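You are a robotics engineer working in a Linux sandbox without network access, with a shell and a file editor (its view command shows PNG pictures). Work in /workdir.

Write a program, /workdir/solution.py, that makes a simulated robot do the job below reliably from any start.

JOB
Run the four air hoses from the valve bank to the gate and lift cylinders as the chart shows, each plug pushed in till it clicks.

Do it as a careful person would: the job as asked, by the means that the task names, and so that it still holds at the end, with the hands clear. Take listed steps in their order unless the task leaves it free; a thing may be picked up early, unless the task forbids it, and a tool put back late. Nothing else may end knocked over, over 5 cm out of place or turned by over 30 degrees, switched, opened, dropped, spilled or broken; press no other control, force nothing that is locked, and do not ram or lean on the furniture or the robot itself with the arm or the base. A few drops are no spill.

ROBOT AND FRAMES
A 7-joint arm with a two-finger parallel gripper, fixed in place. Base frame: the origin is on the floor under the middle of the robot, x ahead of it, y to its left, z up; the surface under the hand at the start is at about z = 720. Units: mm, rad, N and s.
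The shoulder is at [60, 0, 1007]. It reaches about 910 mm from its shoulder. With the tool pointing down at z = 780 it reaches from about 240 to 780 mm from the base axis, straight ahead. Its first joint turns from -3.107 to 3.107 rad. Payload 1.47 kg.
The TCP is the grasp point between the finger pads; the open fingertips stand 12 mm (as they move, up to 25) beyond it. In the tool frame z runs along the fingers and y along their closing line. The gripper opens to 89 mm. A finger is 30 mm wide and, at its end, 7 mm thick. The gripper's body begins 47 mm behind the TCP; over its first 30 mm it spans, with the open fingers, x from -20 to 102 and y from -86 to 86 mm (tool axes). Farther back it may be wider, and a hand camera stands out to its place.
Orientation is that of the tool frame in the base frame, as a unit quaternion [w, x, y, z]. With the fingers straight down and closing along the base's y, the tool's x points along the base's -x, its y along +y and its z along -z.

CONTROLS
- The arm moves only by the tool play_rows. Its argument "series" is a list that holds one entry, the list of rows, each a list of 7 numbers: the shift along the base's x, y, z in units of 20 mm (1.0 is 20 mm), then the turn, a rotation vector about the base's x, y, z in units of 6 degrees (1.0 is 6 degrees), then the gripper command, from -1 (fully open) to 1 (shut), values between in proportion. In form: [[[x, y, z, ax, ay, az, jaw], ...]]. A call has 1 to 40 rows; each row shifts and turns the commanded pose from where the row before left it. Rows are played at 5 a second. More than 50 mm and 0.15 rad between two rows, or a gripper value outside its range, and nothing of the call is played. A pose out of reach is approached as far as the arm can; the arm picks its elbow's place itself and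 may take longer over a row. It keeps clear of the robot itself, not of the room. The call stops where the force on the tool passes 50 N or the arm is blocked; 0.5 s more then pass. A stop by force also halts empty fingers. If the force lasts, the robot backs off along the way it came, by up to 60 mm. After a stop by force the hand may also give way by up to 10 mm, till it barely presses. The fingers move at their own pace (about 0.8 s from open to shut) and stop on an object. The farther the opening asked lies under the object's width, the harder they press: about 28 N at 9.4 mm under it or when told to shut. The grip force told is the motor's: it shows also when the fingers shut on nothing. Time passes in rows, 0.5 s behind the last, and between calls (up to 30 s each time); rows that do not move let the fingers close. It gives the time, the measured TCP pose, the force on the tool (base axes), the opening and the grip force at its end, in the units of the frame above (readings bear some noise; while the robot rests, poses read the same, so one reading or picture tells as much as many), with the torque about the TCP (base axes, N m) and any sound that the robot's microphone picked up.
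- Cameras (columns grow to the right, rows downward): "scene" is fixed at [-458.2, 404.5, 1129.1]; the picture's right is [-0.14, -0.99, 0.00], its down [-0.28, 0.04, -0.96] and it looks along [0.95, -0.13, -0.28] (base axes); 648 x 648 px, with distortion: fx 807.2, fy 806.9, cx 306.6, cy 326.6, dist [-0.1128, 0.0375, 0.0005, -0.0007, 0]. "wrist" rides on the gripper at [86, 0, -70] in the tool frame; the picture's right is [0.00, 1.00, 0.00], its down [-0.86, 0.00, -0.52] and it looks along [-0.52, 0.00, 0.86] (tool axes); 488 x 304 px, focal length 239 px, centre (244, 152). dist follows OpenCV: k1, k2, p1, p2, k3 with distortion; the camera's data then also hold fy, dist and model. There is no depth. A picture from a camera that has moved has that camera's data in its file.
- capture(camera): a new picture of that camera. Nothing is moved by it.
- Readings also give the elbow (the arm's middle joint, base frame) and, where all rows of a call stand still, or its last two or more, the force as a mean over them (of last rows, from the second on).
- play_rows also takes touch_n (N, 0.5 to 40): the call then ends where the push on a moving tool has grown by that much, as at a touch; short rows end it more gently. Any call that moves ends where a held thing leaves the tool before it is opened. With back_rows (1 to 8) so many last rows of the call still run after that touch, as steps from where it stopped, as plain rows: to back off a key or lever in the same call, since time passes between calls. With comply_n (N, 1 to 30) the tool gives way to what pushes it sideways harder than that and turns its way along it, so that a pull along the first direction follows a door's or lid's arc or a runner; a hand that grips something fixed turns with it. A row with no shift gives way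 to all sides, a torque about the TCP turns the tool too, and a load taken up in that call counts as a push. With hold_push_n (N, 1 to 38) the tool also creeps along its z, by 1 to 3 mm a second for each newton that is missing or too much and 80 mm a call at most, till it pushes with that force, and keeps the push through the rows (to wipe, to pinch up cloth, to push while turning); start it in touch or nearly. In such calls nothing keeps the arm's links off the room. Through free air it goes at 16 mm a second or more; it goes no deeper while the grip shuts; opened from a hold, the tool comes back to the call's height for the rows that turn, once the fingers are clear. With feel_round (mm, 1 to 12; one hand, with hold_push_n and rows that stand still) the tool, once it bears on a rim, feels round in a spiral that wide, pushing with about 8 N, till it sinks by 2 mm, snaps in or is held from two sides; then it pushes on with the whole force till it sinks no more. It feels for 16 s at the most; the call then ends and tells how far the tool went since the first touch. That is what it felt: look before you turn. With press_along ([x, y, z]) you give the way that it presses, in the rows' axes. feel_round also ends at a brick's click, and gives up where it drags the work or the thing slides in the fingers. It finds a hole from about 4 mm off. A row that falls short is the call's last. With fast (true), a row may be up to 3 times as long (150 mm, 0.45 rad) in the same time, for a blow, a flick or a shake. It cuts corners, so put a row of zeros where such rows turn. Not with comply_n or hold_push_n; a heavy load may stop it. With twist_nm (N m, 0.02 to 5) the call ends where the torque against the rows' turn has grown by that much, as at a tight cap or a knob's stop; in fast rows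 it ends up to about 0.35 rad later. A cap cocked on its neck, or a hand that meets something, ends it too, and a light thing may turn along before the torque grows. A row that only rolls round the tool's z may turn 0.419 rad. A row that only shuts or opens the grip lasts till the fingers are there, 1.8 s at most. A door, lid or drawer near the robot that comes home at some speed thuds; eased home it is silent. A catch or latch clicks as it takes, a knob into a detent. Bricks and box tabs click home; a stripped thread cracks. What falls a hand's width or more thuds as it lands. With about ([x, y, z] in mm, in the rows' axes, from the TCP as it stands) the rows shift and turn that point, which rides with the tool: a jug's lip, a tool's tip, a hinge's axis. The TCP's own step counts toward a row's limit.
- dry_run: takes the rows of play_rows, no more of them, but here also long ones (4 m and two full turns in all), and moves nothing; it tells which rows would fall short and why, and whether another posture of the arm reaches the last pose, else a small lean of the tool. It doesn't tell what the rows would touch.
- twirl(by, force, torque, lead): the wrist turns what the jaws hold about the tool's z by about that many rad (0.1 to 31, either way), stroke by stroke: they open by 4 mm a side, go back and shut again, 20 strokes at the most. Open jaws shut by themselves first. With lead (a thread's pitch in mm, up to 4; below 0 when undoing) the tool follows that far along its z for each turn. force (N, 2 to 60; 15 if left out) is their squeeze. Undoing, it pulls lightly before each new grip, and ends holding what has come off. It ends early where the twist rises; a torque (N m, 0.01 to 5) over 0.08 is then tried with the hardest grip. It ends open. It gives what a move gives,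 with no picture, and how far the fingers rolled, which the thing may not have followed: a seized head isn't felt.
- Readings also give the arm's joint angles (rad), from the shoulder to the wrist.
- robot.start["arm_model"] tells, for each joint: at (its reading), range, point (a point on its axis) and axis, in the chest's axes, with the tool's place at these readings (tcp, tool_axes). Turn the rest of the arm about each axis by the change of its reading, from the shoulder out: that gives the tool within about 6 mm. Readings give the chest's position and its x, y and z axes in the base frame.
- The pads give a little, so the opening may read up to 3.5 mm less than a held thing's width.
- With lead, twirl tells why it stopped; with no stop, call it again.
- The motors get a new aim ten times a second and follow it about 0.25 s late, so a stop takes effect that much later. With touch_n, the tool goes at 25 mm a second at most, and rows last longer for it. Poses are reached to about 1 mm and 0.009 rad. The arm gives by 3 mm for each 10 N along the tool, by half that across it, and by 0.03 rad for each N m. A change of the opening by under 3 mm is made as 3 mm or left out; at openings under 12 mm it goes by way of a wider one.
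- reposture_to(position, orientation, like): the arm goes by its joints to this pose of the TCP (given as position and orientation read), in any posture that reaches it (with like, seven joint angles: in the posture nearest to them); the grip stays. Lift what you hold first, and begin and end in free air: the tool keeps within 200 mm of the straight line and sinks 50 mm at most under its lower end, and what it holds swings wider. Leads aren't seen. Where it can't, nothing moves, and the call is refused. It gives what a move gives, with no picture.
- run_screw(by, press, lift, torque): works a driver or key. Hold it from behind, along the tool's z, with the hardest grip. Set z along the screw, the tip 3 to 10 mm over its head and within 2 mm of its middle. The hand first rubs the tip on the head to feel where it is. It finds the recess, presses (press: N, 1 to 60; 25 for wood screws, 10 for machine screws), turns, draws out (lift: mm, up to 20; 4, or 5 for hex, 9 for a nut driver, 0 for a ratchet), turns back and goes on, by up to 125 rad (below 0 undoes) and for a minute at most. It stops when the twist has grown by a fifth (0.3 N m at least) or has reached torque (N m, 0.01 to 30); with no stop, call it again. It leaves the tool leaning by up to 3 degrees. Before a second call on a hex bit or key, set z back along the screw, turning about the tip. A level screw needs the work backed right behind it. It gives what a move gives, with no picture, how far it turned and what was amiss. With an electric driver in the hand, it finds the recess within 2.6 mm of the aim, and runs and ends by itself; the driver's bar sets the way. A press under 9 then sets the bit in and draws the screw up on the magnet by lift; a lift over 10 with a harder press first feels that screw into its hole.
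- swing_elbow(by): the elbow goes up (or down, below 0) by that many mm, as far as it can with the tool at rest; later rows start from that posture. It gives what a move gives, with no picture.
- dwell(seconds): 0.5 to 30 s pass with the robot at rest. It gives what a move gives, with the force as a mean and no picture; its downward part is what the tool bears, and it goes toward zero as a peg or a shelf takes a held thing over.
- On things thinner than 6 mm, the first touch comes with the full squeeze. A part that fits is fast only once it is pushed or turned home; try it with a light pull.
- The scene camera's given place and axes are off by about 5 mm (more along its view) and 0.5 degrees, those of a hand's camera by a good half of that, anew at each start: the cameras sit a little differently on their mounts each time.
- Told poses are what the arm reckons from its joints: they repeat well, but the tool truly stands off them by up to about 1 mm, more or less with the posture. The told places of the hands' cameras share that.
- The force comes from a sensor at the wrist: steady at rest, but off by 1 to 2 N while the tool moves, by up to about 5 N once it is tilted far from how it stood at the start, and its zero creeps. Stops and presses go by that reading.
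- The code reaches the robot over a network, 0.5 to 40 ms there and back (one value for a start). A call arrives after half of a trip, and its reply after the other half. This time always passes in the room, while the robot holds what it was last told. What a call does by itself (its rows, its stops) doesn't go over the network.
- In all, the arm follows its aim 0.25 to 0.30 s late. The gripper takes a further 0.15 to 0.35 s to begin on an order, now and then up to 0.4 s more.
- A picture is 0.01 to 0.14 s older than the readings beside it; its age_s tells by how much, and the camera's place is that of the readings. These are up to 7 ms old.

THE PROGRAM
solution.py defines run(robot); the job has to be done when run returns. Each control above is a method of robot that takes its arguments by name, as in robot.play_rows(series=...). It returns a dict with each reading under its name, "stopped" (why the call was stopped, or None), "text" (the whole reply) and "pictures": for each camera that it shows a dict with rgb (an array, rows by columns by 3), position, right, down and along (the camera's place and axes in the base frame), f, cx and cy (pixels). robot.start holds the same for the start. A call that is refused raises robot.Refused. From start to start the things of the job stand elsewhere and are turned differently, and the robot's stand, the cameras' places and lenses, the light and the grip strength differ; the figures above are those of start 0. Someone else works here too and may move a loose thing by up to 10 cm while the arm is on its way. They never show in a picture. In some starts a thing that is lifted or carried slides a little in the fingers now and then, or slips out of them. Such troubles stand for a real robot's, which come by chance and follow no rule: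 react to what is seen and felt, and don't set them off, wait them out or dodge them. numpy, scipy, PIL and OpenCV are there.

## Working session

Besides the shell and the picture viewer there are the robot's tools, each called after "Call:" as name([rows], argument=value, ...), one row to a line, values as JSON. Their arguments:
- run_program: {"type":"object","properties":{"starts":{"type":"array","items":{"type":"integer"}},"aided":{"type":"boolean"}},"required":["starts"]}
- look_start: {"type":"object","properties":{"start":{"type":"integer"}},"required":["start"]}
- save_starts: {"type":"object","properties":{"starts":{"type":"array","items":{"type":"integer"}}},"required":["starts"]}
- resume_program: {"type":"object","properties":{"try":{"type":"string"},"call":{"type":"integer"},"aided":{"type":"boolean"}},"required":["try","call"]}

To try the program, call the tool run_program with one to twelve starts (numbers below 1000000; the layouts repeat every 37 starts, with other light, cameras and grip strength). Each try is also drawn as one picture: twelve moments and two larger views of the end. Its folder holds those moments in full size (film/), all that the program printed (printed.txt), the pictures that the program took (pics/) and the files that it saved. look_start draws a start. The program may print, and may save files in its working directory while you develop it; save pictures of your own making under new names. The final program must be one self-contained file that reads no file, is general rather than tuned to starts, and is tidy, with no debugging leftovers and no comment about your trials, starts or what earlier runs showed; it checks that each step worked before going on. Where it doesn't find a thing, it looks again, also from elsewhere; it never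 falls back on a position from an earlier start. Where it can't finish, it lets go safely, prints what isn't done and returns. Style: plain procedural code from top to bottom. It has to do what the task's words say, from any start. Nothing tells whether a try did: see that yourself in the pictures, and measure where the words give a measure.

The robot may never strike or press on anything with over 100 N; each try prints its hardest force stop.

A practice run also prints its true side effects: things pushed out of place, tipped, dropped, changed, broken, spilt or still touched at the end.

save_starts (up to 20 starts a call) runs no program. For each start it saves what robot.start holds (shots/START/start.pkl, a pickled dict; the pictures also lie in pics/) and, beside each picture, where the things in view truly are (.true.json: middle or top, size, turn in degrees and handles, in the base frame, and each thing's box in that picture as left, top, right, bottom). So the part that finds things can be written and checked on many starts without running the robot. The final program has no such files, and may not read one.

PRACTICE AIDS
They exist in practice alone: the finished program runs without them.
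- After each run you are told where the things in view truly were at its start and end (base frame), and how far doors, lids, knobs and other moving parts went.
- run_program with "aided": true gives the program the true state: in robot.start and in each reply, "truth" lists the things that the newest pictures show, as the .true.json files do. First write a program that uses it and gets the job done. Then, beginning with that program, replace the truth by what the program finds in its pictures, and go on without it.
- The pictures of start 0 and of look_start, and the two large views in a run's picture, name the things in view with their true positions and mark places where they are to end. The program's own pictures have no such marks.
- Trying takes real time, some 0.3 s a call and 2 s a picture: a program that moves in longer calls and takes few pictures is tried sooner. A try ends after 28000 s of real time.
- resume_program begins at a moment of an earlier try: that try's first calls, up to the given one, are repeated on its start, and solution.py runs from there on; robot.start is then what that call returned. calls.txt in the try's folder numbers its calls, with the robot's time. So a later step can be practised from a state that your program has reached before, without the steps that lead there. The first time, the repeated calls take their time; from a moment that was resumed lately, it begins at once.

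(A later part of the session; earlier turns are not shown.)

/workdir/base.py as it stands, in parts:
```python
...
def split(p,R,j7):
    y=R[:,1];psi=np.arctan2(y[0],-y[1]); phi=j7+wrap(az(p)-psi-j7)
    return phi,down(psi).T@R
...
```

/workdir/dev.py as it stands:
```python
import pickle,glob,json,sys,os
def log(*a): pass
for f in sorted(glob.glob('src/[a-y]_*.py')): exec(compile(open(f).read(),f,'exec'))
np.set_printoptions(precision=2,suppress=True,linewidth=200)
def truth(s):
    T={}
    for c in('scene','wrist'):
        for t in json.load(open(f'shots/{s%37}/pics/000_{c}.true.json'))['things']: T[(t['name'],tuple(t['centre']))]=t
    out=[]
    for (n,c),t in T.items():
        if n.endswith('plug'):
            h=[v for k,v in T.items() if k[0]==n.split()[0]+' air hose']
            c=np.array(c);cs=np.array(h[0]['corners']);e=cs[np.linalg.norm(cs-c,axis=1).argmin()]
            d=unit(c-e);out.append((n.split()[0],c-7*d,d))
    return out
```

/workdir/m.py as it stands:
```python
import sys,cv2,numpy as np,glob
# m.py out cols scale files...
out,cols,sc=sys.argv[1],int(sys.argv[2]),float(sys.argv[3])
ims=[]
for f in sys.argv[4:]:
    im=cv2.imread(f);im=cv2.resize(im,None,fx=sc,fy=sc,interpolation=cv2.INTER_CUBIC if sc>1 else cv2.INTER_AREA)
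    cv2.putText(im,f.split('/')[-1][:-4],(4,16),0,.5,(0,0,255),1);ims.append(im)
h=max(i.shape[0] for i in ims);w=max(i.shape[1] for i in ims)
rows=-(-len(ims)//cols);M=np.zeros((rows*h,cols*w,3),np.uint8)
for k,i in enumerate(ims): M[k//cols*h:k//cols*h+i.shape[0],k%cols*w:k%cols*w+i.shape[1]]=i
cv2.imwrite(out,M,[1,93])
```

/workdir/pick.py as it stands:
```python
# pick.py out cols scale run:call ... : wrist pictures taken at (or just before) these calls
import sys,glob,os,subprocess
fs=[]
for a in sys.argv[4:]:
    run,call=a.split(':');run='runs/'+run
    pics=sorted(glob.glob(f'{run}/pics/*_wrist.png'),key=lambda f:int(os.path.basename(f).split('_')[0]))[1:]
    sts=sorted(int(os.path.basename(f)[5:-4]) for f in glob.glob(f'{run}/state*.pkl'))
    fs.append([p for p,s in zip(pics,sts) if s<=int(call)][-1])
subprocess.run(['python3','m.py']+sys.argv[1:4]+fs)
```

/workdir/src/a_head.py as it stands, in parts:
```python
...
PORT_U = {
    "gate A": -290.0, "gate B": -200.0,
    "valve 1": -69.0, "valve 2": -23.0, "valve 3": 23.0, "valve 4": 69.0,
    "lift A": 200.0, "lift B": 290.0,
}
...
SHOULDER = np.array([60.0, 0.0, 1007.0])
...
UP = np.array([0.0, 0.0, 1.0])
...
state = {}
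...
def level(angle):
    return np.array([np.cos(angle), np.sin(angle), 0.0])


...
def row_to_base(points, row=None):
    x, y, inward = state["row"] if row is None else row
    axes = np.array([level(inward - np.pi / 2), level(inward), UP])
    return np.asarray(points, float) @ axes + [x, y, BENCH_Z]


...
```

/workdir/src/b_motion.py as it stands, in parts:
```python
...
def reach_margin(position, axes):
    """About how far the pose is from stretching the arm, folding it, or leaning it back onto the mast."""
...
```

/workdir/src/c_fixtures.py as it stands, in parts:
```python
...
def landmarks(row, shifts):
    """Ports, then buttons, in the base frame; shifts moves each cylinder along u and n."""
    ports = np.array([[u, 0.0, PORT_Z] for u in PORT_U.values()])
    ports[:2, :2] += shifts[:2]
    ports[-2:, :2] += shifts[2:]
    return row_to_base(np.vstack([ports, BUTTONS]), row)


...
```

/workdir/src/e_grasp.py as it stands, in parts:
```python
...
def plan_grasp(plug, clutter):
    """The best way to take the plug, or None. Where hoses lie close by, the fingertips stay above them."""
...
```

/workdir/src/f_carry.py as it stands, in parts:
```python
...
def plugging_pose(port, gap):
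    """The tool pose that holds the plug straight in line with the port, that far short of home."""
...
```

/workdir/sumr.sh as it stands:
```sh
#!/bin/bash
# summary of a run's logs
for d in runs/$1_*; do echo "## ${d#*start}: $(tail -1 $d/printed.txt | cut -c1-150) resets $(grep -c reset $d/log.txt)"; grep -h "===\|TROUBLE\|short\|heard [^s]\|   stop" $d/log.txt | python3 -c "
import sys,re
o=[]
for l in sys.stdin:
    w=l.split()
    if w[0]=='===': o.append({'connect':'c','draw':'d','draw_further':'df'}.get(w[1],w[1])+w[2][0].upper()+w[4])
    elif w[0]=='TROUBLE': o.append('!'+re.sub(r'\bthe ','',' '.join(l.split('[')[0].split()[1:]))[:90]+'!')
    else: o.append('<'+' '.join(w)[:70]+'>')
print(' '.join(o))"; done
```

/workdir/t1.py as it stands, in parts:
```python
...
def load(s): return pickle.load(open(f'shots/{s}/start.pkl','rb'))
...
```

Call:
run_program(starts=[238,240,241,243,244,287,209,211,212,215,216,217])

```text
start 238: the program ran to its end; ended at 1797 s after 1383 calls; force stops 0; side effects: air yellow hose a on the floor; picture: runs/046_start238/film.png
truly, at the start (base frame, mm): red air hose middle [620.0, 383.0, 724.0]; red hose plug middle [474.0, 596.0, 728.0], turned 178.0 degrees; red hose plug middle [765.0, 170.0, 728.0], turned -171.0 degrees; blue air hose middle [358.0, 221.0, 724.0]; blue hose plug middle [201.0, 426.0, 728.0], turned 66.0 degrees; blue hose plug middle [515.0, 17.0, 728.0], turned -153.0 degrees; yellow air hose middle [711.0, 317.0, 724.0]; yellow hose plug middle [547.0, 516.0, 728.0], turned -158.0 degrees; yellow hose plug middle [875.0, 118.0, 728.0], turned 147.0 degrees; green air hose middle [471.0, 201.0, 724.0]; green hose plug middle [272.0, 365.0, 728.0], turned 143.0 degrees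; green hose plug middle [671.0, 37.0, 728.0], turned -149.0 degrees
truly, at the end (base frame, mm): red air hose middle [324.0, 252.0, 740.0]; red hose plug middle [374.0, 388.0, 762.0], turned 136.0 degrees; red hose plug middle [467.0, 295.0, 762.0], turned 135.0 degrees; blue air hose middle [529.0, 75.0, 744.0]; blue hose plug middle [499.0, 263.0, 762.0], turned -42.0 degrees; blue hose plug middle [720.0, 42.0, 762.0], turned -55.0 degrees; green air hose middle [510.0, 67.0, 739.0]; green hose plug middle [564.0, 198.0, 762.0], turned -49.0 degrees; green hose plug middle [657.0, 105.0, 762.0], turned -64.0 degrees
Looking again: the green plug slipped out at lift A.
Looking again: something is in the way of the yellow plug.
Looking again: the yellow plug did not click into valve 3.
Looking again: the hose lies clear nowhere.
Looking again: the hose lies clear nowhere.
Looking again: the red plug slipped out at gate B.
Looking again: the hose lies clear nowhere.
Looking again: the hose lies clear nowhere.
Looking again: the hose lies clear nowhere.
Looking again: the hose lies clear nowhere.
Looking again: the hose lies clear nowhere.
Looking again: the hose lies clear nowhere.
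Looking again: the hose lies clear nowhere.
Looking again: the hose lies clear nowhere.
Looking again: the hose lies clear nowhere.
Looking again: the hose lies clear nowhere.
Looking again: the hose lies clear nowhere.
Looking again: the hose lies clear nowhere.
Looking again: the hose lies clear nowhere.
Looking again: the hose lies clear nowhere.
Looking again: the hose lies clear nowhere.
Looking again: the hose lies clear nowhere.
Looking again: the hose lies clear nowhere.
Looking again: the hose lies clear nowhere.
Looking again: the hose lies clear nowhere.
Looking again: the hose lies clear nowhere.
Looking again: the hose lies clear nowhere.
Looking again: the hose lies clear nowhere.
Looking again: the hose lies clear nowhere.
Looking again: the hose lies clear nowhere.
Looking again: the hose lies clear nowhere.
Looking again: the hose lies clear nowhere.
Looking again: the hose lies clear nowhere.
Looking again: the hose lies clear nowhere.
Looking again: the hose lies clear nowhere.
Looking again: the hose lies clear nowhere.
Looking again: the hose lies clear nowhere.
Looking again: the hose lies clear nowhere.
Looking again: the hose lies clear nowhere.
Looking again: the hose lies clear nowhere.
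Not done: yellow hose into gate A, yellow hose into valve 3.

start 240: the program ran to its end; ended at 883 s after 584 calls; force stops 0; side effects: none; picture: runs/046_start240/film.png
truly, at the start (base frame, mm): red air hose middle [495.0, -192.0, 724.0]; red hose plug middle [504.0, 66.0, 728.0], turned 141.0 degrees; red hose plug middle [485.0, -450.0, 728.0], turned 152.0 degrees; blue air hose middle [245.0, -56.0, 724.0]; blue hose plug middle [230.0, 202.0, 728.0], turned 31.0 degrees; blue hose plug middle [260.0, -313.0, 728.0], turned 173.0 degrees; yellow air hose middle [594.0, -219.0, 724.0]; yellow hose plug middle [560.0, 37.0, 728.0], turned 170.0 degrees; yellow hose plug middle [627.0, -475.0, 728.0], turned 115.0 degrees; green air hose middle [329.0, -192.0, 724.0]; green hose plug middle [340.0, 66.0, 728.0], turned 92.0 degrees; green hose plug middle [318.0, -450.0, 728.0], turned 158.0 degrees
truly, at the end (base frame, mm): red air hose middle [256.0, 0.0, 739.0]; red hose plug middle [389.0, 60.0, 762.0], turned 88.0 degrees; red hose plug middle [388.0, -71.0, 762.0], turned 91.0 degrees; blue air hose middle [278.0, -270.0, 739.0]; blue hose plug middle [389.0, -117.0, 762.0], turned -85.0 degrees; blue hose plug middle [389.0, -430.0, 762.0], turned -115.0 degrees; yellow air hose middle [276.0, -9.0, 750.0]; yellow hose plug middle [389.0, 150.0, 762.0], turned -89.0 degrees; yellow hose plug middle [389.0, -163.0, 762.0], turned -91.0 degrees; green air hose middle [257.0, -280.0, 744.0]; green hose plug middle [389.0, -209.0, 762.0], turned 90.0 degrees; green hose plug middle [389.0, -340.0, 762.0], turned 90.0 degrees
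Looking again: the green plug slipped out at lift A.
Looking again: there is no room for the fingers at the green plug.
Looking again: there is no room for the fingers at the green plug.
Looking again: the yellow plug slipped out at valve 3.
All eight plugs are home.

start 241: the program ran to its end; ended at 983 s after 618 calls; force stops 0; side effects: none; picture: runs/046_start241/film.png
truly, at the start (base frame, mm): red air hose middle [206.0, 590.0, 724.0]; red hose plug middle [-50.0, 562.0, 728.0], turned 151.0 degrees; red hose plug middle [463.0, 616.0, 728.0], turned -149.0 degrees; blue air hose middle [60.0, 372.0, 724.0]; blue hose plug middle [-197.0, 358.0, 728.0], turned 106.0 degrees; blue hose plug middle [318.0, 385.0, 728.0], turned -95.0 degrees; yellow air hose middle [257.0, 555.0, 725.0]; yellow hose plug middle [25.0, 655.0, 728.0], turned -120.0 degrees; yellow hose plug middle [508.0, 539.0, 728.0], turned 102.0 degrees; green air hose middle [216.0, 347.0, 725.0]; green hose plug middle [-40.0, 379.0, 729.0], turned 4.0 degrees; green hose plug middle [472.0, 318.0, 728.0], turned -101.0 degrees; hose chart middle [100.0, 791.0, 853.0], turned -10.0 degrees
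truly, at the end (base frame, mm): red air hose middle [0.0, 307.0, 740.0]; red hose plug middle [-60.0, 439.0, 762.0], turned -1.0 degrees; red hose plug middle [71.0, 439.0, 762.0], turned 0.0 degrees; blue air hose middle [269.0, 328.0, 739.0]; blue hose plug middle [117.0, 439.0, 762.0], turned 2.0 degrees; blue hose plug middle [429.0, 439.0, 762.0], turned -122.0 degrees; yellow air hose middle [4.0, 329.0, 742.0]; yellow hose plug middle [-150.0, 439.0, 762.0], turned -180.0 degrees; yellow hose plug middle [163.0, 439.0, 762.0], turned 180.0 degrees; green air hose middle [269.0, 307.0, 739.0]; green hose plug middle [209.0, 439.0, 762.0], turned 10.0 degrees; green hose plug middle [340.0, 439.0, 762.0], turned -2.0 degrees
Looking again: something is in the way of the green plug.
Looking again: something is in the way of the blue plug.
Looking again: the green plug slipped out at valve 4.
Looking again: the red plug slipped out at valve 1.
Looking again: the red plug is not seen well.
All eight plugs are home.

start 243: the program ran to its end; ended at 797 s after 506 calls; force stops 0; side effects: none; picture: runs/046_start243/film.png
truly, at the start (base frame, mm): red air hose middle [512.0, 455.0, 724.0]; red hose plug middle [327.0, 635.0, 728.0], turned -171.0 degrees; red hose plug middle [696.0, 275.0, 728.0], turned -160.0 degrees; blue air hose middle [454.0, 121.0, 724.0]; blue hose plug middle [275.0, 306.0, 728.0], turned 72.0 degrees; blue hose plug middle [634.0, -65.0, 728.0], turned -147.0 degrees; yellow air hose middle [635.0, 408.0, 724.0]; yellow hose plug middle [478.0, 613.0, 728.0], turned -160.0 degrees; yellow hose plug middle [792.0, 203.0, 728.0], turned 145.0 degrees; green air hose middle [366.0, 262.0, 724.0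]; green hose plug middle [561.0, 93.0, 728.0], turned -150.0 degrees
truly, at the end (base frame, mm): red air hose middle [288.0, 288.0, 739.0]; red hose plug middle [339.0, 424.0, 762.0], turned 130.0 degrees; red hose plug middle [431.0, 331.0, 762.0], turned 135.0 degrees; blue air hose middle [493.0, 111.0, 744.0]; blue hose plug middle [464.0, 298.0, 762.0], turned -42.0 degrees; blue hose plug middle [685.0, 77.0, 762.0], turned 140.0 degrees; yellow air hose middle [308.0, 294.0, 751.0]; yellow hose plug middle [275.0, 487.0, 762.0], turned -42.0 degrees; yellow hose plug middle [496.0, 265.0, 762.0], turned -46.0 degrees; green air hose middle [478.0, 98.0, 739.0]; green hose plug middle [529.0, 233.0, 762.0], turned -48.0 degrees; green hose plug middle [621.0, 141.0, 762.0], turned -48.0 degrees
Looking again: the green plug slipped out at lift A.
Looking again: the yellow plug slipped out at valve 3.
All eight plugs are home.

start 244: the program ran to its end; ended at 1556 s after 1008 calls; force stops 0; side effects: none; picture: runs/046_start244/film.png
truly, at the start (base frame, mm): red air hose middle [677.0, 284.0, 724.0]; red hose plug middle [495.0, 462.0, 728.0], turned 75.0 degrees; red hose plug middle [898.0, 157.0, 728.0], turned -119.0 degrees; blue air hose middle [588.0, 56.0, 724.0]; blue hose plug middle [422.0, 253.0, 728.0], turned 68.0 degrees; blue hose plug middle [755.0, -141.0, 728.0], turned -150.0 degrees; yellow air hose middle [751.0, 212.0, 726.0]; yellow hose plug middle [593.0, 417.0, 728.0], turned -139.0 degrees; yellow hose plug middle [904.0, 5.0, 728.0], turned 38.0 degrees; green air hose middle [531.0, 39.0, 724.0]; green hose plug middle [353.0, 226.0, 728.0], turned 138.0 degrees; green hose plug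 middle [709.0, -148.0, 728.0], turned -156.0 degrees; hose chart middle [831.0, 394.0, 853.0], turned -43.0 degrees
truly, at the end (base frame, mm): red air hose middle [397.0, 176.0, 743.0]; red hose plug middle [445.0, 317.0, 762.0], turned -45.0 degrees; red hose plug middle [537.0, 225.0, 762.0], turned -45.0 degrees; blue air hose middle [600.0, 4.0, 744.0]; blue hose plug middle [570.0, 192.0, 762.0], turned 135.0 degrees; blue hose plug middle [791.0, -29.0, 762.0], turned 136.0 degrees; yellow air hose middle [414.0, 191.0, 743.0]; yellow hose plug middle [381.0, 381.0, 762.0], turned -45.0 degrees; yellow hose plug middle [602.0, 160.0, 762.0], turned -45.0 degrees; green air hose middle [583.0, -7.0, 740.0]; green hose plug middle [635.0, 127.0, 762.0], turned -50.0 degrees; green hose plug middle [727.0, 35.0, 762.0], turned -49.0 degrees
Looking again: the green plug slipped out at lift A.
Looking again: something is in the way of the yellow plug.
Looking again: the red plug slipped out at valve 1.
All eight plugs are home.

start 287: the program ran to its end; ended at 1020 s after 638 calls; force stops 0; side effects: none; picture: runs/046_start287/film.png
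truly, at the start (base frame, mm): red air hose middle [311.0, 541.0, 724.0]; red hose plug middle [53.0, 536.0, 728.0], turned -125.0 degrees; red hose plug middle [569.0, 545.0, 728.0], turned -114.0 degrees; blue air hose middle [276.0, 343.0, 725.0]; blue hose plug middle [25.0, 292.0, 728.0], turned 96.0 degrees; blue hose plug middle [526.0, 404.0, 728.0], turned -79.0 degrees; yellow air hose middle [216.0, 585.0, 724.0]; yellow hose plug middle [-40.0, 553.0, 728.0], turned -100.0 degrees; yellow hose plug middle [472.0, 616.0, 728.0], turned -155.0 degrees; green air hose middle [228.0, 368.0, 724.0]; green hose plug middle [-30.0, 372.0, 728.0], turned 142.0 degrees; green hose plug middle [485.0, 351.0, 728.0], turned -102.0 degrees
truly, at the end (base frame, mm): red air hose middle [98.0, 307.0, 739.0]; red hose plug middle [40.0, 439.0, 762.0], turned -1.0 degrees; red hose plug middle [171.0, 439.0, 762.0], turned 0.0 degrees; blue air hose middle [371.0, 327.0, 743.0]; blue hose plug middle [217.0, 439.0, 762.0], turned 10.0 degrees; blue hose plug middle [530.0, 439.0, 762.0], turned -165.0 degrees; yellow air hose middle [104.0, 329.0, 741.0]; yellow hose plug middle [-50.0, 439.0, 762.0], turned 4.0 degrees; yellow hose plug middle [263.0, 439.0, 762.0], turned -14.0 degrees; green air hose middle [367.0, 308.0, 739.0]; green hose plug middle [309.0, 439.0, 762.0], turned 0.0 degrees; green hose plug middle [440.0, 439.0, 762.0], turned -18.0 degrees
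Looking again: the green plug slipped out at lift A.
Looking again: the red plug slipped out at valve 1.
Looking again: something is in the way of the red plug.
All eight plugs are home.

start 209: the program ran to its end; ended at 874 s after 558 calls; force stops 0; side effects: none; picture: runs/046_start209/film.png
truly, at the start (base frame, mm): red air hose middle [583.0, 333.0, 724.0]; red hose plug middle [393.0, 508.0, 728.0], turned 102.0 degrees; red hose plug middle [773.0, 158.0, 728.0], turned -165.0 degrees; blue air hose middle [408.0, 193.0, 724.0]; blue hose plug middle [234.0, 383.0, 728.0], turned 71.0 degrees; blue hose plug middle [583.0, 3.0, 728.0], turned -148.0 degrees; yellow air hose middle [677.0, 305.0, 724.0]; yellow hose plug middle [474.0, 463.0, 728.0], turned 94.0 degrees; yellow hose plug middle [887.0, 154.0, 728.0], turned -175.0 degrees; green air hose middle [459.0, 110.0, 724.0]; green hose plug middle [290.0, 304.0, 728.0], turned 117.0 degrees; green hose plug middle [629.0, -85.0, 728.0], turned -158.0 degrees
truly, at the end (base frame, mm): red air hose middle [357.0, 219.0, 739.0]; red hose plug middle [409.0, 353.0, 762.0], turned -44.0 degrees; red hose plug middle [502.0, 260.0, 762.0], turned -46.0 degrees; blue air hose middle [557.0, 45.0, 745.0]; blue hose plug middle [535.0, 228.0, 762.0], turned -43.0 degrees; blue hose plug middle [755.0, 5.0, 762.0], turned -50.0 degrees; yellow air hose middle [376.0, 230.0, 741.0]; yellow hose plug middle [346.0, 416.0, 762.0], turned -23.0 degrees; yellow hose plug middle [567.0, 195.0, 762.0], turned 136.0 degrees; green air hose middle [554.0, 21.0, 742.0]; green hose plug middle [600.0, 162.0, 762.0], turned 137.0 degrees; green hose plug middle [692.0, 70.0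, 762.0], turned -36.0 degrees
Looking again: the green plug slipped out at lift A.
Looking again: the red plug slipped out at valve 1.
All eight plugs are home.

start 211: the program ran to its end; ended at 824 s after 525 calls; force stops 0; side effects: none; picture: runs/046_start211/film.png
truly, at the start (base frame, mm): red air hose middle [673.0, 171.0, 724.0]; red hose plug middle [498.0, 361.0, 728.0], turned -174.0 degrees; red hose plug middle [848.0, -19.0, 728.0], turned -163.0 degrees; blue air hose middle [406.0, 162.0, 725.0]; blue hose plug middle [272.0, 382.0, 728.0], turned 33.0 degrees; blue hose plug middle [531.0, -63.0, 728.0], turned -153.0 degrees; yellow air hose middle [625.0, 283.0, 724.0]; yellow hose plug middle [429.0, 451.0, 728.0], turned -148.0 degrees; yellow hose plug middle [821.0, 114.0, 728.0], turned 157.0 degrees; green air hose middle [435.0, 130.0, 724.0]; green hose plug middle [245.0, 304.0, 728.0], turned 60.0 degrees; green hose plug middle [625.0, -44.0, 728.0], turned 92.0 degrees
truly, at the end (base frame, mm): red air hose middle [357.0, 148.0, 740.0]; red hose plug middle [409.0, 282.0, 762.0], turned -48.0 degrees; red hose plug middle [502.0, 189.0, 762.0], turned -46.0 degrees; blue air hose middle [564.0, -32.0, 743.0]; blue hose plug middle [535.0, 157.0, 761.0], turned -42.0 degrees; blue hose plug middle [756.0, -64.0, 762.0], turned -49.0 degrees; yellow air hose middle [377.0, 158.0, 740.0]; yellow hose plug middle [346.0, 345.0, 762.0], turned -43.0 degrees; yellow hose plug middle [567.0, 124.0, 762.0], turned -47.0 degrees; green air hose middle [548.0, -42.0, 739.0]; green hose plug middle [600.0, 92.0, 762.0], turned -48.0 degrees; green hose plug middle [692.0, -1.0, 762.0], turned -57.0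 degrees
Looking again: the green plug slipped out at lift A.
Looking again: the red plug slipped out at valve 1.
Looking again: something is in the way of the red plug.
All eight plugs are home.

start 212: the program ran to its end; ended at 838 s after 548 calls; force stops 0; side effects: none; picture: runs/046_start212/film.png
truly, at the start (base frame, mm): red air hose middle [555.0, 326.0, 725.0]; red hose plug middle [453.0, 558.0, 728.0], turned 14.0 degrees; red hose plug middle [722.0, 136.0, 728.0], turned -125.0 degrees; blue air hose middle [424.0, 163.0, 724.0]; blue hose plug middle [225.0, 327.0, 728.0], turned 79.0 degrees; blue hose plug middle [623.0, -2.0, 728.0], turned -140.0 degrees; yellow air hose middle [562.0, 355.0, 724.0]; yellow hose plug middle [369.0, 525.0, 728.0], turned 70.0 degrees; yellow hose plug middle [755.0, 185.0, 728.0], turned 78.0 degrees; green air hose middle [504.0, 19.0, 724.0]; green hose plug middle [330.0, 210.0, 728.0], turned 135.0 degrees; green hose plug middle [678.0, -171.0, 728.0], turned -157.0 degrees; hose chart middle [748.0, 402.0, 853.0], turned -50.0 degrees
truly, at the end (base frame, mm): red air hose middle [323.0, 182.0, 740.0]; red hose plug middle [374.0, 317.0, 762.0], turned 133.0 degrees; red hose plug middle [467.0, 225.0, 762.0], turned 136.0 degrees; blue air hose middle [529.0, 4.0, 744.0]; blue hose plug middle [499.0, 192.0, 762.0], turned -41.0 degrees; blue hose plug middle [720.0, -29.0, 762.0], turned 138.0 degrees; yellow air hose middle [344.0, 188.0, 751.0]; yellow hose plug middle [310.0, 381.0, 762.0], turned -42.0 degrees; yellow hose plug middle [532.0, 160.0, 762.0], turned -45.0 degrees; green air hose middle [516.0, -10.0, 739.0]; green hose plug middle [564.0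, 127.0, 762.0], turned -47.0 degrees; green hose plug middle [657.0, 34.0, 762.0], turned -88.0 degrees
Looking again: the green plug slipped out at lift A.
Looking again: the yellow plug slipped out at valve 3.
All eight plugs are home.

start 215: the program ran to its end; ended at 937 s after 588 calls; force stops 0; side effects: none; picture: runs/046_start215/film.png
truly, at the start (base frame, mm): red air hose middle [572.0, 281.0, 724.0]; red hose plug middle [382.0, 455.0, 728.0], turned -169.0 degrees; red hose plug middle [762.0, 106.0, 728.0], turned -158.0 degrees; blue air hose middle [344.0, 152.0, 724.0]; blue hose plug middle [170.0, 342.0, 728.0], turned 70.0 degrees; blue hose plug middle [519.0, -39.0, 728.0], turned -148.0 degrees; yellow air hose middle [657.0, 349.0, 724.0]; yellow hose plug middle [479.0, 535.0, 728.0], turned -153.0 degrees; yellow hose plug middle [836.0, 162.0, 728.0], turned 151.0 degrees; green air hose middle [385.0, 205.0, 724.0]; green hose plug middle [226.0, 408.0, 728.0], turned 132.0 degrees; green hose plug middle [544.0, 2.0, 728.0], turned -161.0 degrees
truly, at the end (base frame, mm): red air hose middle [287.0, 218.0, 739.0]; red hose plug middle [339.0, 353.0, 762.0], turned 128.0 degrees; red hose plug middle [431.0, 260.0, 762.0], turned 138.0 degrees; blue air hose middle [493.0, 41.0, 743.0]; blue hose plug middle [464.0, 227.0, 761.0], turned -31.0 degrees; blue hose plug middle [685.0, 6.0, 762.0], turned 144.0 degrees; yellow air hose middle [310.0, 226.0, 750.0]; yellow hose plug middle [275.0, 416.0, 762.0], turned 135.0 degrees; yellow hose plug middle [496.0, 195.0, 762.0], turned 135.0 degrees; green air hose middle [479.0, 27.0, 739.0]; green hose plug middle [529.0, 162.0, 762.0], turned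 -43.0 degrees; green hose plug middle [621.0, 70.0, 762.0], turned -58.0 degrees
Looking again: the green plug slipped out at lift A.
Looking again: the yellow plug slipped out at valve 3.
Looking again: the yellow plug did not click into valve 3.
All eight plugs are home.

start 216: the program ran to its end; ended at 803 s after 532 calls; force stops 0; side effects: none; picture: runs/046_start216/film.png
truly, at the start (base frame, mm): red air hose middle [573.0, 313.0, 724.0]; red hose plug middle [391.0, 495.0, 728.0], turned -171.0 degrees; red hose plug middle [756.0, 131.0, 728.0], turned -160.0 degrees; blue air hose middle [470.0, 151.0, 724.0]; blue hose plug middle [297.0, 343.0, 728.0], turned 70.0 degrees; blue hose plug middle [643.0, -40.0, 728.0], turned -148.0 degrees; yellow air hose middle [582.0, 259.0, 724.0]; yellow hose plug middle [399.0, 441.0, 728.0], turned -152.0 degrees; yellow hose plug middle [765.0, 77.0, 728.0], turned 153.0 degrees; green air hose middle [338.0, 178.0, 724.0]; green hose plug middle [152.0, 357.0, 728.0], turned 140.0 degrees; green hose plug middle [524.0, 0.0, 728.0], turned -153.0 degrees
truly, at the end (base frame, mm): red air hose middle [288.0, 217.0, 739.0]; red hose plug middle [339.0, 353.0, 762.0], turned 132.0 degrees; red hose plug middle [431.0, 260.0, 762.0], turned 136.0 degrees; blue air hose middle [493.0, 41.0, 744.0]; blue hose plug middle [464.0, 227.0, 762.0], turned -42.0 degrees; blue hose plug middle [685.0, 6.0, 762.0], turned -60.0 degrees; yellow air hose middle [308.0, 224.0, 750.0]; yellow hose plug middle [275.0, 416.0, 762.0], turned -44.0 degrees; yellow hose plug middle [496.0, 195.0, 762.0], turned -46.0 degrees; green air hose middle [478.0, 28.0, 739.0]; green hose plug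 middle [529.0, 162.0, 762.0], turned -48.0 degrees; green hose plug middle [621.0, 70.0, 762.0], turned 148.0 degrees
Looking again: the green plug slipped out at lift A.
Looking again: the yellow plug slipped out at valve 3.
All eight plugs are home.

start 217: the program ran to its end; ended at 1005 s after 668 calls; force stops 0; side effects: none; picture: runs/046_start217/film.png
truly, at the start (base frame, mm): red air hose middle [487.0, -272.0, 724.0]; red hose plug middle [504.0, -14.0, 728.0], turned 140.0 degrees; blue air hose middle [245.0, -74.0, 724.0]; blue hose plug middle [245.0, 184.0, 728.0], turned 28.0 degrees; blue hose plug middle [246.0, -332.0, 728.0], turned 170.0 degrees; yellow air hose middle [552.0, -92.0, 724.0]; yellow hose plug middle [518.0, 164.0, 728.0], turned 170.0 degrees; yellow hose plug middle [587.0, -347.0, 728.0], turned 115.0 degrees; green air hose middle [327.0, -231.0, 724.0]; green hose plug middle [333.0, 27.0, 728.0], turned 93.0 degrees; green hose plug middle [320.0, -489.0, 728.0], turned 159.0 degrees; hose chart middle [746.0, -239.0, 853.0], turned -98.0 degrees
truly, at the end (base frame, mm): red air hose middle [257.0, -2.0, 739.0]; red hose plug middle [389.0, 60.0, 762.0], turned 84.0 degrees; red hose plug middle [388.0, -71.0, 762.0], turned 92.0 degrees; blue air hose middle [279.0, -265.0, 741.0]; blue hose plug middle [389.0, -117.0, 762.0], turned -87.0 degrees; blue hose plug middle [388.0, -429.0, 762.0], turned -103.0 degrees; yellow air hose middle [276.0, -10.0, 749.0]; yellow hose plug middle [389.0, 150.0, 762.0], turned -88.0 degrees; yellow hose plug middle [389.0, -163.0, 762.0], turned -90.0 degrees; green air hose middle [282.0, -228.0, 748.0]; green hose plug middle [389.0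, -208.0, 762.0], turned 88.0 degrees; green hose plug middle [389.0, -340.0, 762.0], turned 89.0 degrees
Looking again: the green plug slipped out at lift A.
Looking again: there is no room for the fingers at the green plug.
Looking again: something is in the way of the green plug.
Looking again: something is in the way of the green plug.
Looking again: there is no room for the fingers at the green plug.
Looking again: the yellow plug slipped out at valve 3.
All eight plugs are home.
```

```bash
cd /workdir && ./sumr.sh 046 | sed 's/pull_clearY[0-9]* !hose lies clear nowhere[^!]*!//g; s/stopped in row[^!]*!/!/g; s/<heard DROPPED AT [^>]*>//g; s/ [0-9.]* [0-9]* None!/!/g' | cut -c1-900; echo; sed -n '/=== draw yellow/,/=== .* red/p' runs/046_start238/log.txt | grep -v reset | cut -c1-170 | head -60
```

```text
## 209: All eight plugs are home. resets 5
dG19 cB46 cB80 cB106 cG139  !green plug slipped out at lift A! dG178 cG205 cG235 dY274 cY305 cY335 dR372 cR406  !red plug slipped out at valve 1! lay_outR457 cR492 cR523
## 211: All eight plugs are home. resets 5
cB20 cB49 cG82  !green plug slipped out at lift A! dG121 cG147 cG178 dY217 cY251 cY284 dR321 cR352  !red plug slipped out at valve 1! cR399 !something is in way of red plug 633.2 409 ! lay_outR426 cR459 cR491
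## 212: All eight plugs are home. resets 8
cB19 dG51 cB78 cB105 cG137  !green plug slipped out at lift A! dG168 cG197 cG229 dR267 cR301 cR335 dY374 cY408  !yellow plug slipped out at valve 3! dY451 cY481 cY512
## 215: All eight plugs are home. resets 5
dB19 cB47 cB78 cG108  !green plug slipped out at lift A! dG144 cG169 cG205 dR247 cR278 cR319 dY358 cY389  !yellow plug slipped out at valve 3! dY430 cY461 !yellow plug did not click into valve 3! cY520 cY555
## 216: All eight plugs are home. resets 6
dG19 cB47 cB83 cG119  !green plug slipped out at lift A! dG158 cG182 cG212 dR253 cR285 cR319 dY358 cY389  !yellow plug slipped out at valve 3! dY434 cY465 cY497
## 217: All eight plugs are home. resets 9
dB21 dG50 cB74 cB105 cG136  !green plug slipped out at lift A! dG188 !there is no room for fingers at green plug! cG217 !something is in way of green plug 341.0 229 ! cG254 !something is in way of green plug 395.0 268 ! dG293 !there is no room for fingers at green plug! pull_clearG322 cG354 cG385 dR424 cR455 cR489 dY528 cY560  !yellow plug slipped out at valve 3! cY600 cY633
## 238: Not done: yellow hose into gate A, yellow hose into valve 3. resets 23
dG19 cB43 cB75 cG106  !green plug slipped out at lift A 206.2 130 ! dG142 cG168 cG199 dY238 cY269 !something is in way of yellow plug 424.4 279 ! lay_outY294 cY329 !yellow plug did not click into valve 3! <heard thud, thud, thud 372>   dR439 cR470 cR505  !red plug slipped out at gate B! cR543                                  
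## 240: All eight plugs are home. resets 3
dB21 dG47 cB72 cB102 cB126 cG157  !green plug slipped out at lift A! dG192 !there is no room for fingers at green plug! cG203 cG233 !there is no room for fingers at green plug! cG250 cG274 dR311 cR342 cR377 dY414 cY448  !yellow plug slipped out at valve 3! dY491 cY522 cY553
## 241: All eight plugs are home. resets 32
cB23 dG58 !something is in way of green plug 114.9 70 ! cB79 !something is in way of blue plug 145.6 91 ! cG100 cG133  !green plug slipped out at valve 4! cB176 <short [-125.7 -26.6 144.1] 190.0 [ 1. -0.6 0.8 2.3 0.4 1.2 -0.2] None> cG211 dY253 cY293 cY327 cY362 dR409 cR444  !red plug slipped out at valve 1 745.6 471 ! cR493 !red plug is not seen well! lay_outR514 cR551 cR580
## 243: All eight plugs are home. resets 3
dB19 cB44 cB75 cG107  !green plug slipped out at lift A! dG146 cG175 cG203 dR239 cR270 cR300 dY340 cY371  !yellow plug slipped out at valve 3! dY413 cY443 cY474
## 244: All eight plugs are home. resets 11
dG20 cB46 cB78 cG106  !green plug slipped out at lift A! dG137 cG163 cG194 dY232 cY265 !something is in way of yellow plug 427.8 276 ! lay_outY291 cY324 cY357 cY387 cY417 cY449 cY479 cY512 cY545 cY579 cY609 lay_outY641 cY674 cY713 dR753 cR784  !red plug slipped out at valve 1! lay_outR838 cR876 cR906 cR936 <short [-41.5 139.4 118. ] 28.0 [0.3 1.3 0.1 0.3 0.2 1.7 0.6] None> <short [-41.5 139.4 118. ] 29.0 [0.3 1.2 0.1 0.5 0.3 1.7 0.6] None> cR975
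## 287: All eight plugs are home. resets 27
dB21 dG47 cB73 cB108 cG147  !green plug slipped out at lift A! dG182 cG210 cG244 dY280 cY317 cY353 <heard REPOSTURE> dR397 cR432  !red plug slipped out at valve 1 725.7 456 ! cR478 !something is in way of red plug 771.8 491 ! lay_outR520 cR564 cR596

=== draw yellow 358.8 238
close yellow [-159.9  201.7    7.1] [174.3  -4.8] 0.93
hover [-0.4 -0.5 -0.1] -1.3 0.89
grip [ 1.7 -0.2 22.6] 15.6 [0.0, 0.1, 0.1]
   put down -474.0 -60.0
steps [(65, 'y', 'lay_out', [-489.0, -65.0]), (90, 'y', 'pull_clear', [-489.0, -65.0]), (160, 'r', 'pull_clear', None)]
steps [(36, 'y', 'connect', [-53.0, 161.0]), (44, 'y', 'connect', [-53.0, 161.0]), (65, 'y', 'lay_out', [-489.0, -65.0]), (71, 'y', 'lay_out', [-53.0, 161.0])]
=== connect yellow 408.0 269
close yellow [-53.8 160.4  10.9] [ 32.2 -17.6] 0.94
hover [ 0.5 -0.3 -0.1] -1.7 0.85
TROUBLE something is in the way of the yellow plug 424.4 279 stopped in row 9: the force on the tool changed by as much as was asked; the commanded pose now lies on the r
steps [(65, 'y', 'lay_out', [-489.0, -66.0]), (90, 'y', 'pull_clear', [-489.0, -66.0]), (160, 'r', 'pull_clear', None)]
steps [(65, 'y', 'lay_out', [-489.0, -66.0]), (66, 'y', 'connect', [-53.0, 161.0]), (74, 'y', 'connect', [-53.0, 161.0]), (90, 'y', 'pull_clear', [-489.0, -66.0])]
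=== lay_out yellow 443.9 294
close yellow [-479.6  -62.    13.6] [202.  -25.4] 0.91
hover [-0.2 -0.2  0.1] -0.1 0.8
grip [ 2.5 -0.4 17.3] 15.6 [0.4, 0.0, 0.1]
   put down -474.0 -60.0
steps [(85, 'y', 'lay_out', [-493.0, -63.0]), (90, 'y', 'pull_clear', [-493.0, -63.0]), (160, 'r', 'pull_clear', None)]
steps [(66, 'y', 'connect', [-56.0, 148.0]), (74, 'y', 'connect', [-56.0, 148.0]), (85, 'y', 'lay_out', [-493.0, -63.0]), (90, 'y', 'pull_clear', [-493.0, -63.0])]
=== connect yellow 512.9 329
close yellow [-56.7 146.9   9.6] [29.1 -9.4] 0.96
hover [-1.2  0.   0. ] 1.3 0.95
grip [ 1.7 -0.4 23.3] 16.1 [0.2, -0.2, 0.3]
   push valve 3 13.5 [ 5.6 -0.5 -0.1] [0.1 0.2 0.2] None 16.1
   push valve 3 7.1 [15.6 -0.2 -4.7] [-0.9  0.8  0.9] None 16.1
   push valve 3 1.5 [22.  -0.3 -3. ] [-1.4  0.4  0.5] None 16.1
   push valve 3 12.4 [7.  0.2 0.9] [-0.4 -0.1  0.2] None 16.1
   push valve 3 4.9 [17.3  0.7  2.1] [-0.5  0.8 -0.3] None 16.1
   push valve 3 3.4 [20.   0.9  2.7] [-0.8  0.3 -0.5] None 16.1
   push valve 3 10.3 [ 9.1  0.4 -0.4] [-1.1  0.2 -0.1] None 16.1
   push valve 3 1.8 [22.1  0.2  0. ] [-1.   0.6  0.7] None 16.1
   push valve 3 1.8 [22.1  0.3 -0.1] [-4.6 -0.6 -1.1] None 16.1
TROUBLE the yellow plug did not click into valve 3 603.2 365 None [ 23.8 -38.5  64.8] [ 0.8  0.5 -0.3  1.9  0.1  0.9 -0.4]
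   put down -86.52865977421799 -66.0
   heard thud, thud, thud 372
   gap valve 3 [ 0.1 -3.2 -0. ] 0.0
steps [(90, 'y', 'pull_clear', None), (160, 'r', 'pull_clear', None)]
steps [(90, 'y', 'pull_clear', None), (115, 'r', 'draw', [-284.0, 211.0]), (139, 'r', 'lay_out', [-284.0, 211.0]), (140, 'r', 'lay_out', [208.0, 116.0])]
steps [(90, 'y', 'pull_clear', None), (115, 'r', 'draw', [-284.0, 211.0]), (139, 'r', 'lay_out', [-284.0, 211.0]), (140, 'r', 'lay_out', [208.0, 116.0])]
=== pull_clear yellow 647.6 399
TROUBLE the hose lies clear nowhere 647.6 399 None [-429.5 -123.9  178.6] [ 0.3  0.1  1.1  2.2 -0.2  0.8  0.8]
steps [(110, 'y', 'pull_clear', None), (160, 'r', 'pull_clear', None)]
steps [(110, 'y', 'pull_clear', None), (115, 'r', 'draw', [-284.0, 211.0]), (139, 'r', 'lay_out', [-284.0, 211.0]), (140, 'r', 'lay_out', [208.0, 117.0])]
steps [(110, 'y', 'pull_clear', None), (115, 'r', 'draw', [-284.0, 211.0]), (139, 'r', 'lay_out', [-284.0, 211.0]), (140, 'r', 'lay_out', [208.0, 117.0])]
=== pull_clear yellow 679.0 426
TROUBLE the hose lies clear nowhere 679.0 426 None [ 280.3 -124.2  177.7] [ 0.3  0.4 -0.4  1.8  0.3  0.9 -1.1]
steps [(130, 'y', 'pull_clear', None), (160, 'r', 'pull_clear', None)]
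steps [(114, 'r', 'draw', [-283.0, 211.0]), (130, 'y', 'pull_clear', None), (139, 'r', 'lay_out', [-283.0, 211.0]), (140, 'r', 'lay_out', [208.0, 116.0])]
=== draw red 693.6 439
```

```bash
cd /workdir && sed -n '/=== draw yellow/,/=== .* red/p' runs/046_start244/log.txt | grep -v "reset\|^steps" | cut -c1-130 | head -64; grep -h -A3 "^close yellow" runs/045_start207/log.txt runs/045_start201/log.txt | grep -v "reset\|^steps\|push\|--" | cut -c1-100 | head -30; python3 pick.py v/a.png 3 1.0 046_start238:333 046_start238:338 046_start238:376 046_start238:380 046_start238:382 046_start238:384;  grep -h "^grip" runs/046*/log.txt | awk '{gsub(/[\[\]]/," ");print int($4)}' | sort -n | uniq -c | tr '\n' ';';  grep -h "^grip" runs/028*/log.txt | awk '{gsub(/[\[\]]/," ");print int($4)}' | sort -n | uniq -c | tr '\n' ';'
```

```text
=== draw yellow 358.2 232
close yellow [-156.9  164.3    7.3] [174.2  -4.7] 0.94
hover [-0.2  0.5  0. ] -0.7 0.93
grip [ 1.   0.5 17.6] 15.6 [0.0, 0.0, 0.3]
   put down -474.0 -60.0
=== connect yellow 410.6 265
close yellow [-26.4  93.1   8.5] [  7.3 -11.8] 0.96
hover [-0.4  0.2  0. ] 0.8 0.92
TROUBLE something is in the way of the yellow plug 427.8 276 stopped in row 9: the force on the tool changed by as much as was ask
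=== lay_out yellow 447.3 291
close yellow [-477.5  -59.8   13.9] [203.  -24.5] 0.93
hover [-0.3  0.1  0.1] -0.3 0.85
grip [ 1.9 -0.2 17.8] 15.6 [-0.4, 0.2, -0.2]
   put down -474.0 -60.0
=== connect yellow 511.8 324
close yellow [-57.7 147.6  11.2] [ 31.5 -15.6] 0.93
hover [-0.4  0.1 -0. ] -1.0 0.93
grip [ 1.6  0.8 17.5] 16.0 [-0.2, 0.1, 0.3]
   put down -63.90105137230384 160.0
=== connect yellow 560.7 357
close yellow [-59.9 153.7  11.6] [ 35.3 -20.3] 0.94
hover [-1.  -0.2 -0.1] -0.9 0.94
grip [ 2.  -0.1 18.5] 15.6 [-0.3, 0.3, 0.2]
   put down -66.10399152900193 160.0
=== connect yellow 603.3 387
close yellow [-63.9 158.3  11.1] [ 39.  -19.6] 0.94
hover [-0.6  0.3 -0.1] -1.0 0.93
grip [ 2.1  0.2 16.8] 15.6 [-0.5, 0.4, -0.2]
   put down -69.79316574486585 165.0
=== connect yellow 647.0 417
close yellow [-68.9 166.   12.8] [ 40.5 -18.8] 0.93
hover [-0.7  0.5 -0.1] -1.4 0.92
grip [ 2.3  0.6 18. ] 15.6 [-0.2, 0.3, 0.3]
   put down -73.88068587454443 165.0
=== connect yellow 696.9 449
close yellow [-73.3 166.   12.2] [ 42.5 -21.6] 0.92
hover [-0.5  0.8 -0. ] -1.5 0.93
grip [ 2.3 -0.3 18.3] 16.0 [-0.2, 0.1, 0.2]
   put down -77.56949702438317 165.0
=== connect yellow 738.3 479
close yellow [-78.2 166.   11. ] [ 41.8 -18.1] 0.96
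hover [-0.6  0.9 -0.1] -0.8 0.93
grip [ 2.9 -0.5 17. ] 16.0 [-0.5, 0.2, 0.1]
   put down -82.48906781909331 165.0
=== connect yellow 783.0 512
close yellow [-81.6 166.1  11.9] [ 43.5 -19.8] 0.94
hover [-0.6  0.3 -0.1] -1.1 0.92
grip [ 2.8  0.1 16.8] 16.0 [-0.2, 0.6, 0.1]
   put down -86.05450989807238 165.0
=== connect yellow 825.1 545
close yellow [-87.3 165.6   9.4] [ 43.6 -19.9] 0.96
hover [-0.3  1.5 -0. ] -1.1 0.94
grip [ 2.  -0.5 15.7] 15.6 [-0.2, 0.5, -0.3]
   put down -91.51546092172677 165.0
=== connect yellow 872.4 579
close yellow [-89.7 166.8  14.1] [ 44.3 -19.3] 0.93
hover [-0.7 -0.3 -0.1] -0.7 0.91
grip [ 2.  -0.1 18.9] 16.0 [-0.4, 0.5, -0.3]
   put down -94.800712388931 165.0
=== connect yellow 915.3 609
close yellow [-95.2 165.3  11. ] [ 46.1 -21. ] 0.94
hover [-0.5  0.8 -0.1] -1.4 0.93
grip [ 2.1  0.4 18.1] 16.0 [-0.2, 0.9, 1.6]
   put down -99.86184230739045 165.0
close yellow [-157.2  164.3    6.8] [174.1  -4.3] 0.94
hover [-0.1  0.1  0. ] 0.0 0.9
grip [ 2.3  0.4 17.5] 15.6 [0.7, 0.2, 0.7]
   put down -474.0 -60.0
close yellow [-28.9  97.5   8.2] [12.2 -7.3] 0.9
hover [-0.6  0.5  0.1] 0.9 0.78
TROUBLE something is in the way of the yellow plug 487.9 322 None [-34.2 103.2  34.2] [ 0.7  1.1 -0.
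close yellow [-478.6  -62.5   12.9] [203.6 -24.9] 0.86
hover [-2.3  0.6  0.9] -0.1 0.79
grip [ 1.3 -0.7 17.5] 16.0 [-0.1, 0.3, 0.2]
   put down -474.0 -60.0
close yellow [-61.3 152.8   9.6] [ 34.  -18.6] 0.94
hover [-1.5  0.7  0. ] -0.1 0.8
grip [ 1.1  0.6 17.5] 15.6 [0.8, 0.0, 0.0]
   heard DROPPED AT valve 3
close yellow [-382.  -112.6    6.8] [150.   -4.4] 0.9
hover [0.1 0.6 0. ] -0.4 0.82
grip [ 1.7  0.1 17.5] 16.0 [0.6, 0.1, 0.2]
   put down -474.0 -60.0
close yellow [  18.8 -127.5   18.7] [-11.4  -1.1] 0.8
hover [-1.5  0.   0. ] 0.7 0.75
grip [ 2.1 -0.1 17.6] 16.0 [0.7, -0.1, 0.2]
close yellow [-47.1 133.4   6.8] [29.6 -6.2] 0.87
hover [-0.9 -0.2  0. ] 0.3 0.68
grip [ 1.9  0.  18.1] 15.6 [0.8, 0.1, 0.1]
close yellow [-359.1  -89.2    7.5] [161.4  -3.9] 0.88
hover [-1.   0.4  0. ] -0.2 0.79
grip [ 1.6 -0.3 17.4] 15.6 [0.4, 0.4, 0.5]
   put down -474.0 -60.0
close yellow [-415.9  -52.9    7.5] [171.7  -0.6] 0.84
      1 15;      5 16;    116 17;     35 18;     14 19;      5 20;      4 21;      5 22;      8 23;      3 24;      1 -2;      5 -1;    136 0;      4 1;
```

View /workdir/v/a.png

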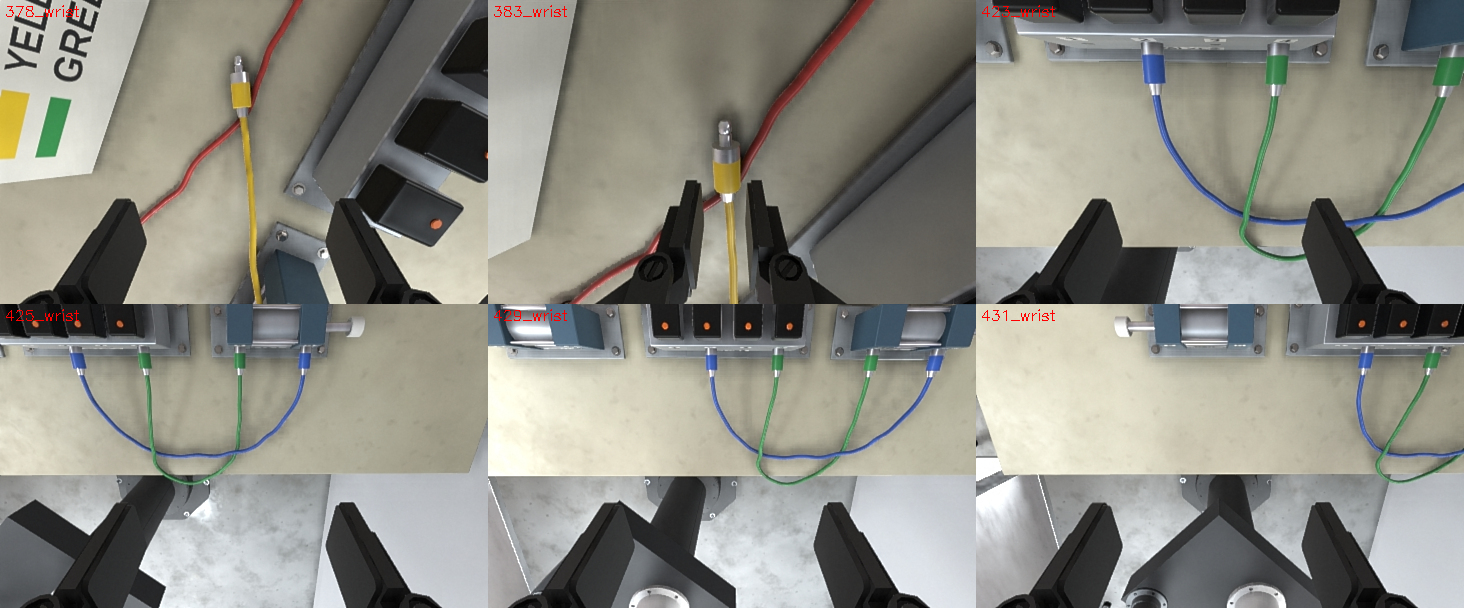

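```bash
cd /workdir && python3 - <<'E'
import glob,re,collections
n=collections.Counter()
for f in sorted(glob.glob('runs/028*/log.txt')+glob.glob('runs/034*/log.txt')+glob.glob('runs/046*/log.txt')):
    t=open(f).read()
    for blk in t.split('=== ')[1:]:
        if 'DROP' in blk or 'SLIDE' in blk: continue
        P=re.findall(r'push (\w+ \w) (-?[\d.]+) \[.*?\] \[.*?\] (\w+)',blk.split('   gap')[0])
        if not P: continue
        g=re.search(r'grip \[(.*?)\]',blk)
        n[len(P)]+=1
        if len(P)>3: print(f[5:17],P[0][0],g and g[1],' '.join(p[1]+('*' if p[2]!='None' else '') for p in P))
print(n)
E
cat > t25.py <<'E'
exec(open('dev.py').read())
import pickle
st=pickle.load(open('runs/046_start244/state324.pkl','rb'));state.update(st)
for (u,n,z,a,p) in [(-57.7,147.6,11.2,31.5,-15.6),(-63.9,158.3,11.1,39,-19.6),(-78.2,166,11,41.8,-18.1),(-95,165,11,46,-21)]:
    pl=dict(centre=row_to_base([u,n,z]),axis=np.cos(np.radians(p))*level(state['row'][2]-np.pi/2+np.radians(a))+np.sin(np.radians(p))*UP)
    g=plan_grasp(pl,np.zeros((0,3)));A=g['axes']
    print(np.hypot(*(pl['centre']-SHOULDER)[:2]).round(),'lean',np.arcsin(A[2,0]).round(2),'roll',np.arcsin(A[2,1]).round(2),'cost',round(g['cost'],1),'gp',np.arcsin(-pl['axis']@A[:,2]).round(2),reach_margin(g['position'],A).round())
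for r in pickle.load(open('rows.pkl','rb')).values() if isinstance(pickle.load(open('rows.pkl','rb')),dict) else pickle.load(open('rows.pkl','rb')):
    state['row']=np.array(r);state['ports']=dict(zip(PORT_U,landmarks(state['row'],np.zeros(4))));state['grip']=np.array([2,0,18.])
    o=[]
    for gp in(-.3,-.45):
        state['grip pitch']=gp;o.append(min(reach_margin(*plugging_pose(p,g)) for p in PORT_U for g in(0,20)))
    print(np.round(o),end=' ')
E
python3 t25.py
```

```text
028_start104 valve 1 None 11.8 9.2 3.7 7.8 0.9 1.0 7.8 2.4 2.3
028_start107 valve 1 None 17.5 10.2 17.2 10.2 17.1 3.5*
028_start90/ valve 3 None 12.6 10.4 11.6 10.6 11.4 8.6 -2.8*
028_start95/ valve 1 None 11.6 8.2 -1.8 9.0 -3.9*
028_start96/ valve 1 None 12.6 9.2 8.5 10.3 9.5 -4.1*
028_start96/ gate B None 10.4 5.1 4.4 10.2 -2.3*
034_start119 valve 2  1.7 -0.2 19.  12.9 6.8 6.1 12.4 -0.2*
034_start119 lift A  2.5  0.2 23.6 11.0 4.0 -0.5 11.4 -1.5*
034_start121 valve 1 -1.9  0.8 19.8 16.4 9.5 9.3 15.7 8.8 8.0 15.2 8.3 8.1
034_start124 valve 1  1.7 -0.7 23.3 12.4 9.1 9.1 10.8 8.5 1.4 7.9 -4.4*
034_start146 lift B  1.8  0.8 17.9 11.8 5.7 4.2 10.8 4.3 3.6 11.5 4.1 3.5
034_start146 valve 3  2.2 -1.1 20.4 18.3 9.4 9.3 17.8 10.3 17.5 3.3*
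046_start215 valve 1  1.9  0.5 18.9 12.5 4.0 3.0 12.2 0.2*
046_start215 valve 3  2.2  0.2 22.5 12.8 3.7 3.9 13.2 2.3 2.2 12.9 3.6 4.5
046_start238 valve 3  1.7 -0.4 23.3 13.5 7.1 1.5 12.4 4.9 3.4 10.3 1.8 1.8
046_start287 valve 2  2.  -0.2 17.5 12.5 6.4 5.4 12.4 -0.6*
Counter({2: 219, 3: 37, 5: 6, 9: 5, 6: 2, 7: 2, 8: 1})
682.0 lean 0.1 roll 0.0 cost 5.6 gp -0.37 53.0
690.0 lean 0.1 roll 0.0 cost 6.6 gp -0.44 46.0
694.0 lean 0.1 roll 0.0 cost 6.2 gp -0.42 43.0
689.0 lean 0.1 roll 0.0 cost 7.0 gp -0.47 48.0
[129. 106.] [62. 80.] [114. 101.] [69. 87.] [113. 135.] [129. 105.] [18.  1.] [111. 101.] [110. 101.] [129. 106.] [86. 99.] [64. 35.] [129. 106.] [ 93. 114.] [59. 77.] [76. 97.] [110. 132.] [64. 35.] [22.  1.] [126.  98.] [66. 84.] [148. 152.] [39. 59.] [78. 97.] [75. 96.] [20.  1.] [70. 89.] [108. 101.] [126.  99.] [ 98. 120.] [129. 105.] [129. 106.] [22.  1.] [108. 101.] [25. 31.] [128. 104.] [63. 35.] 
```

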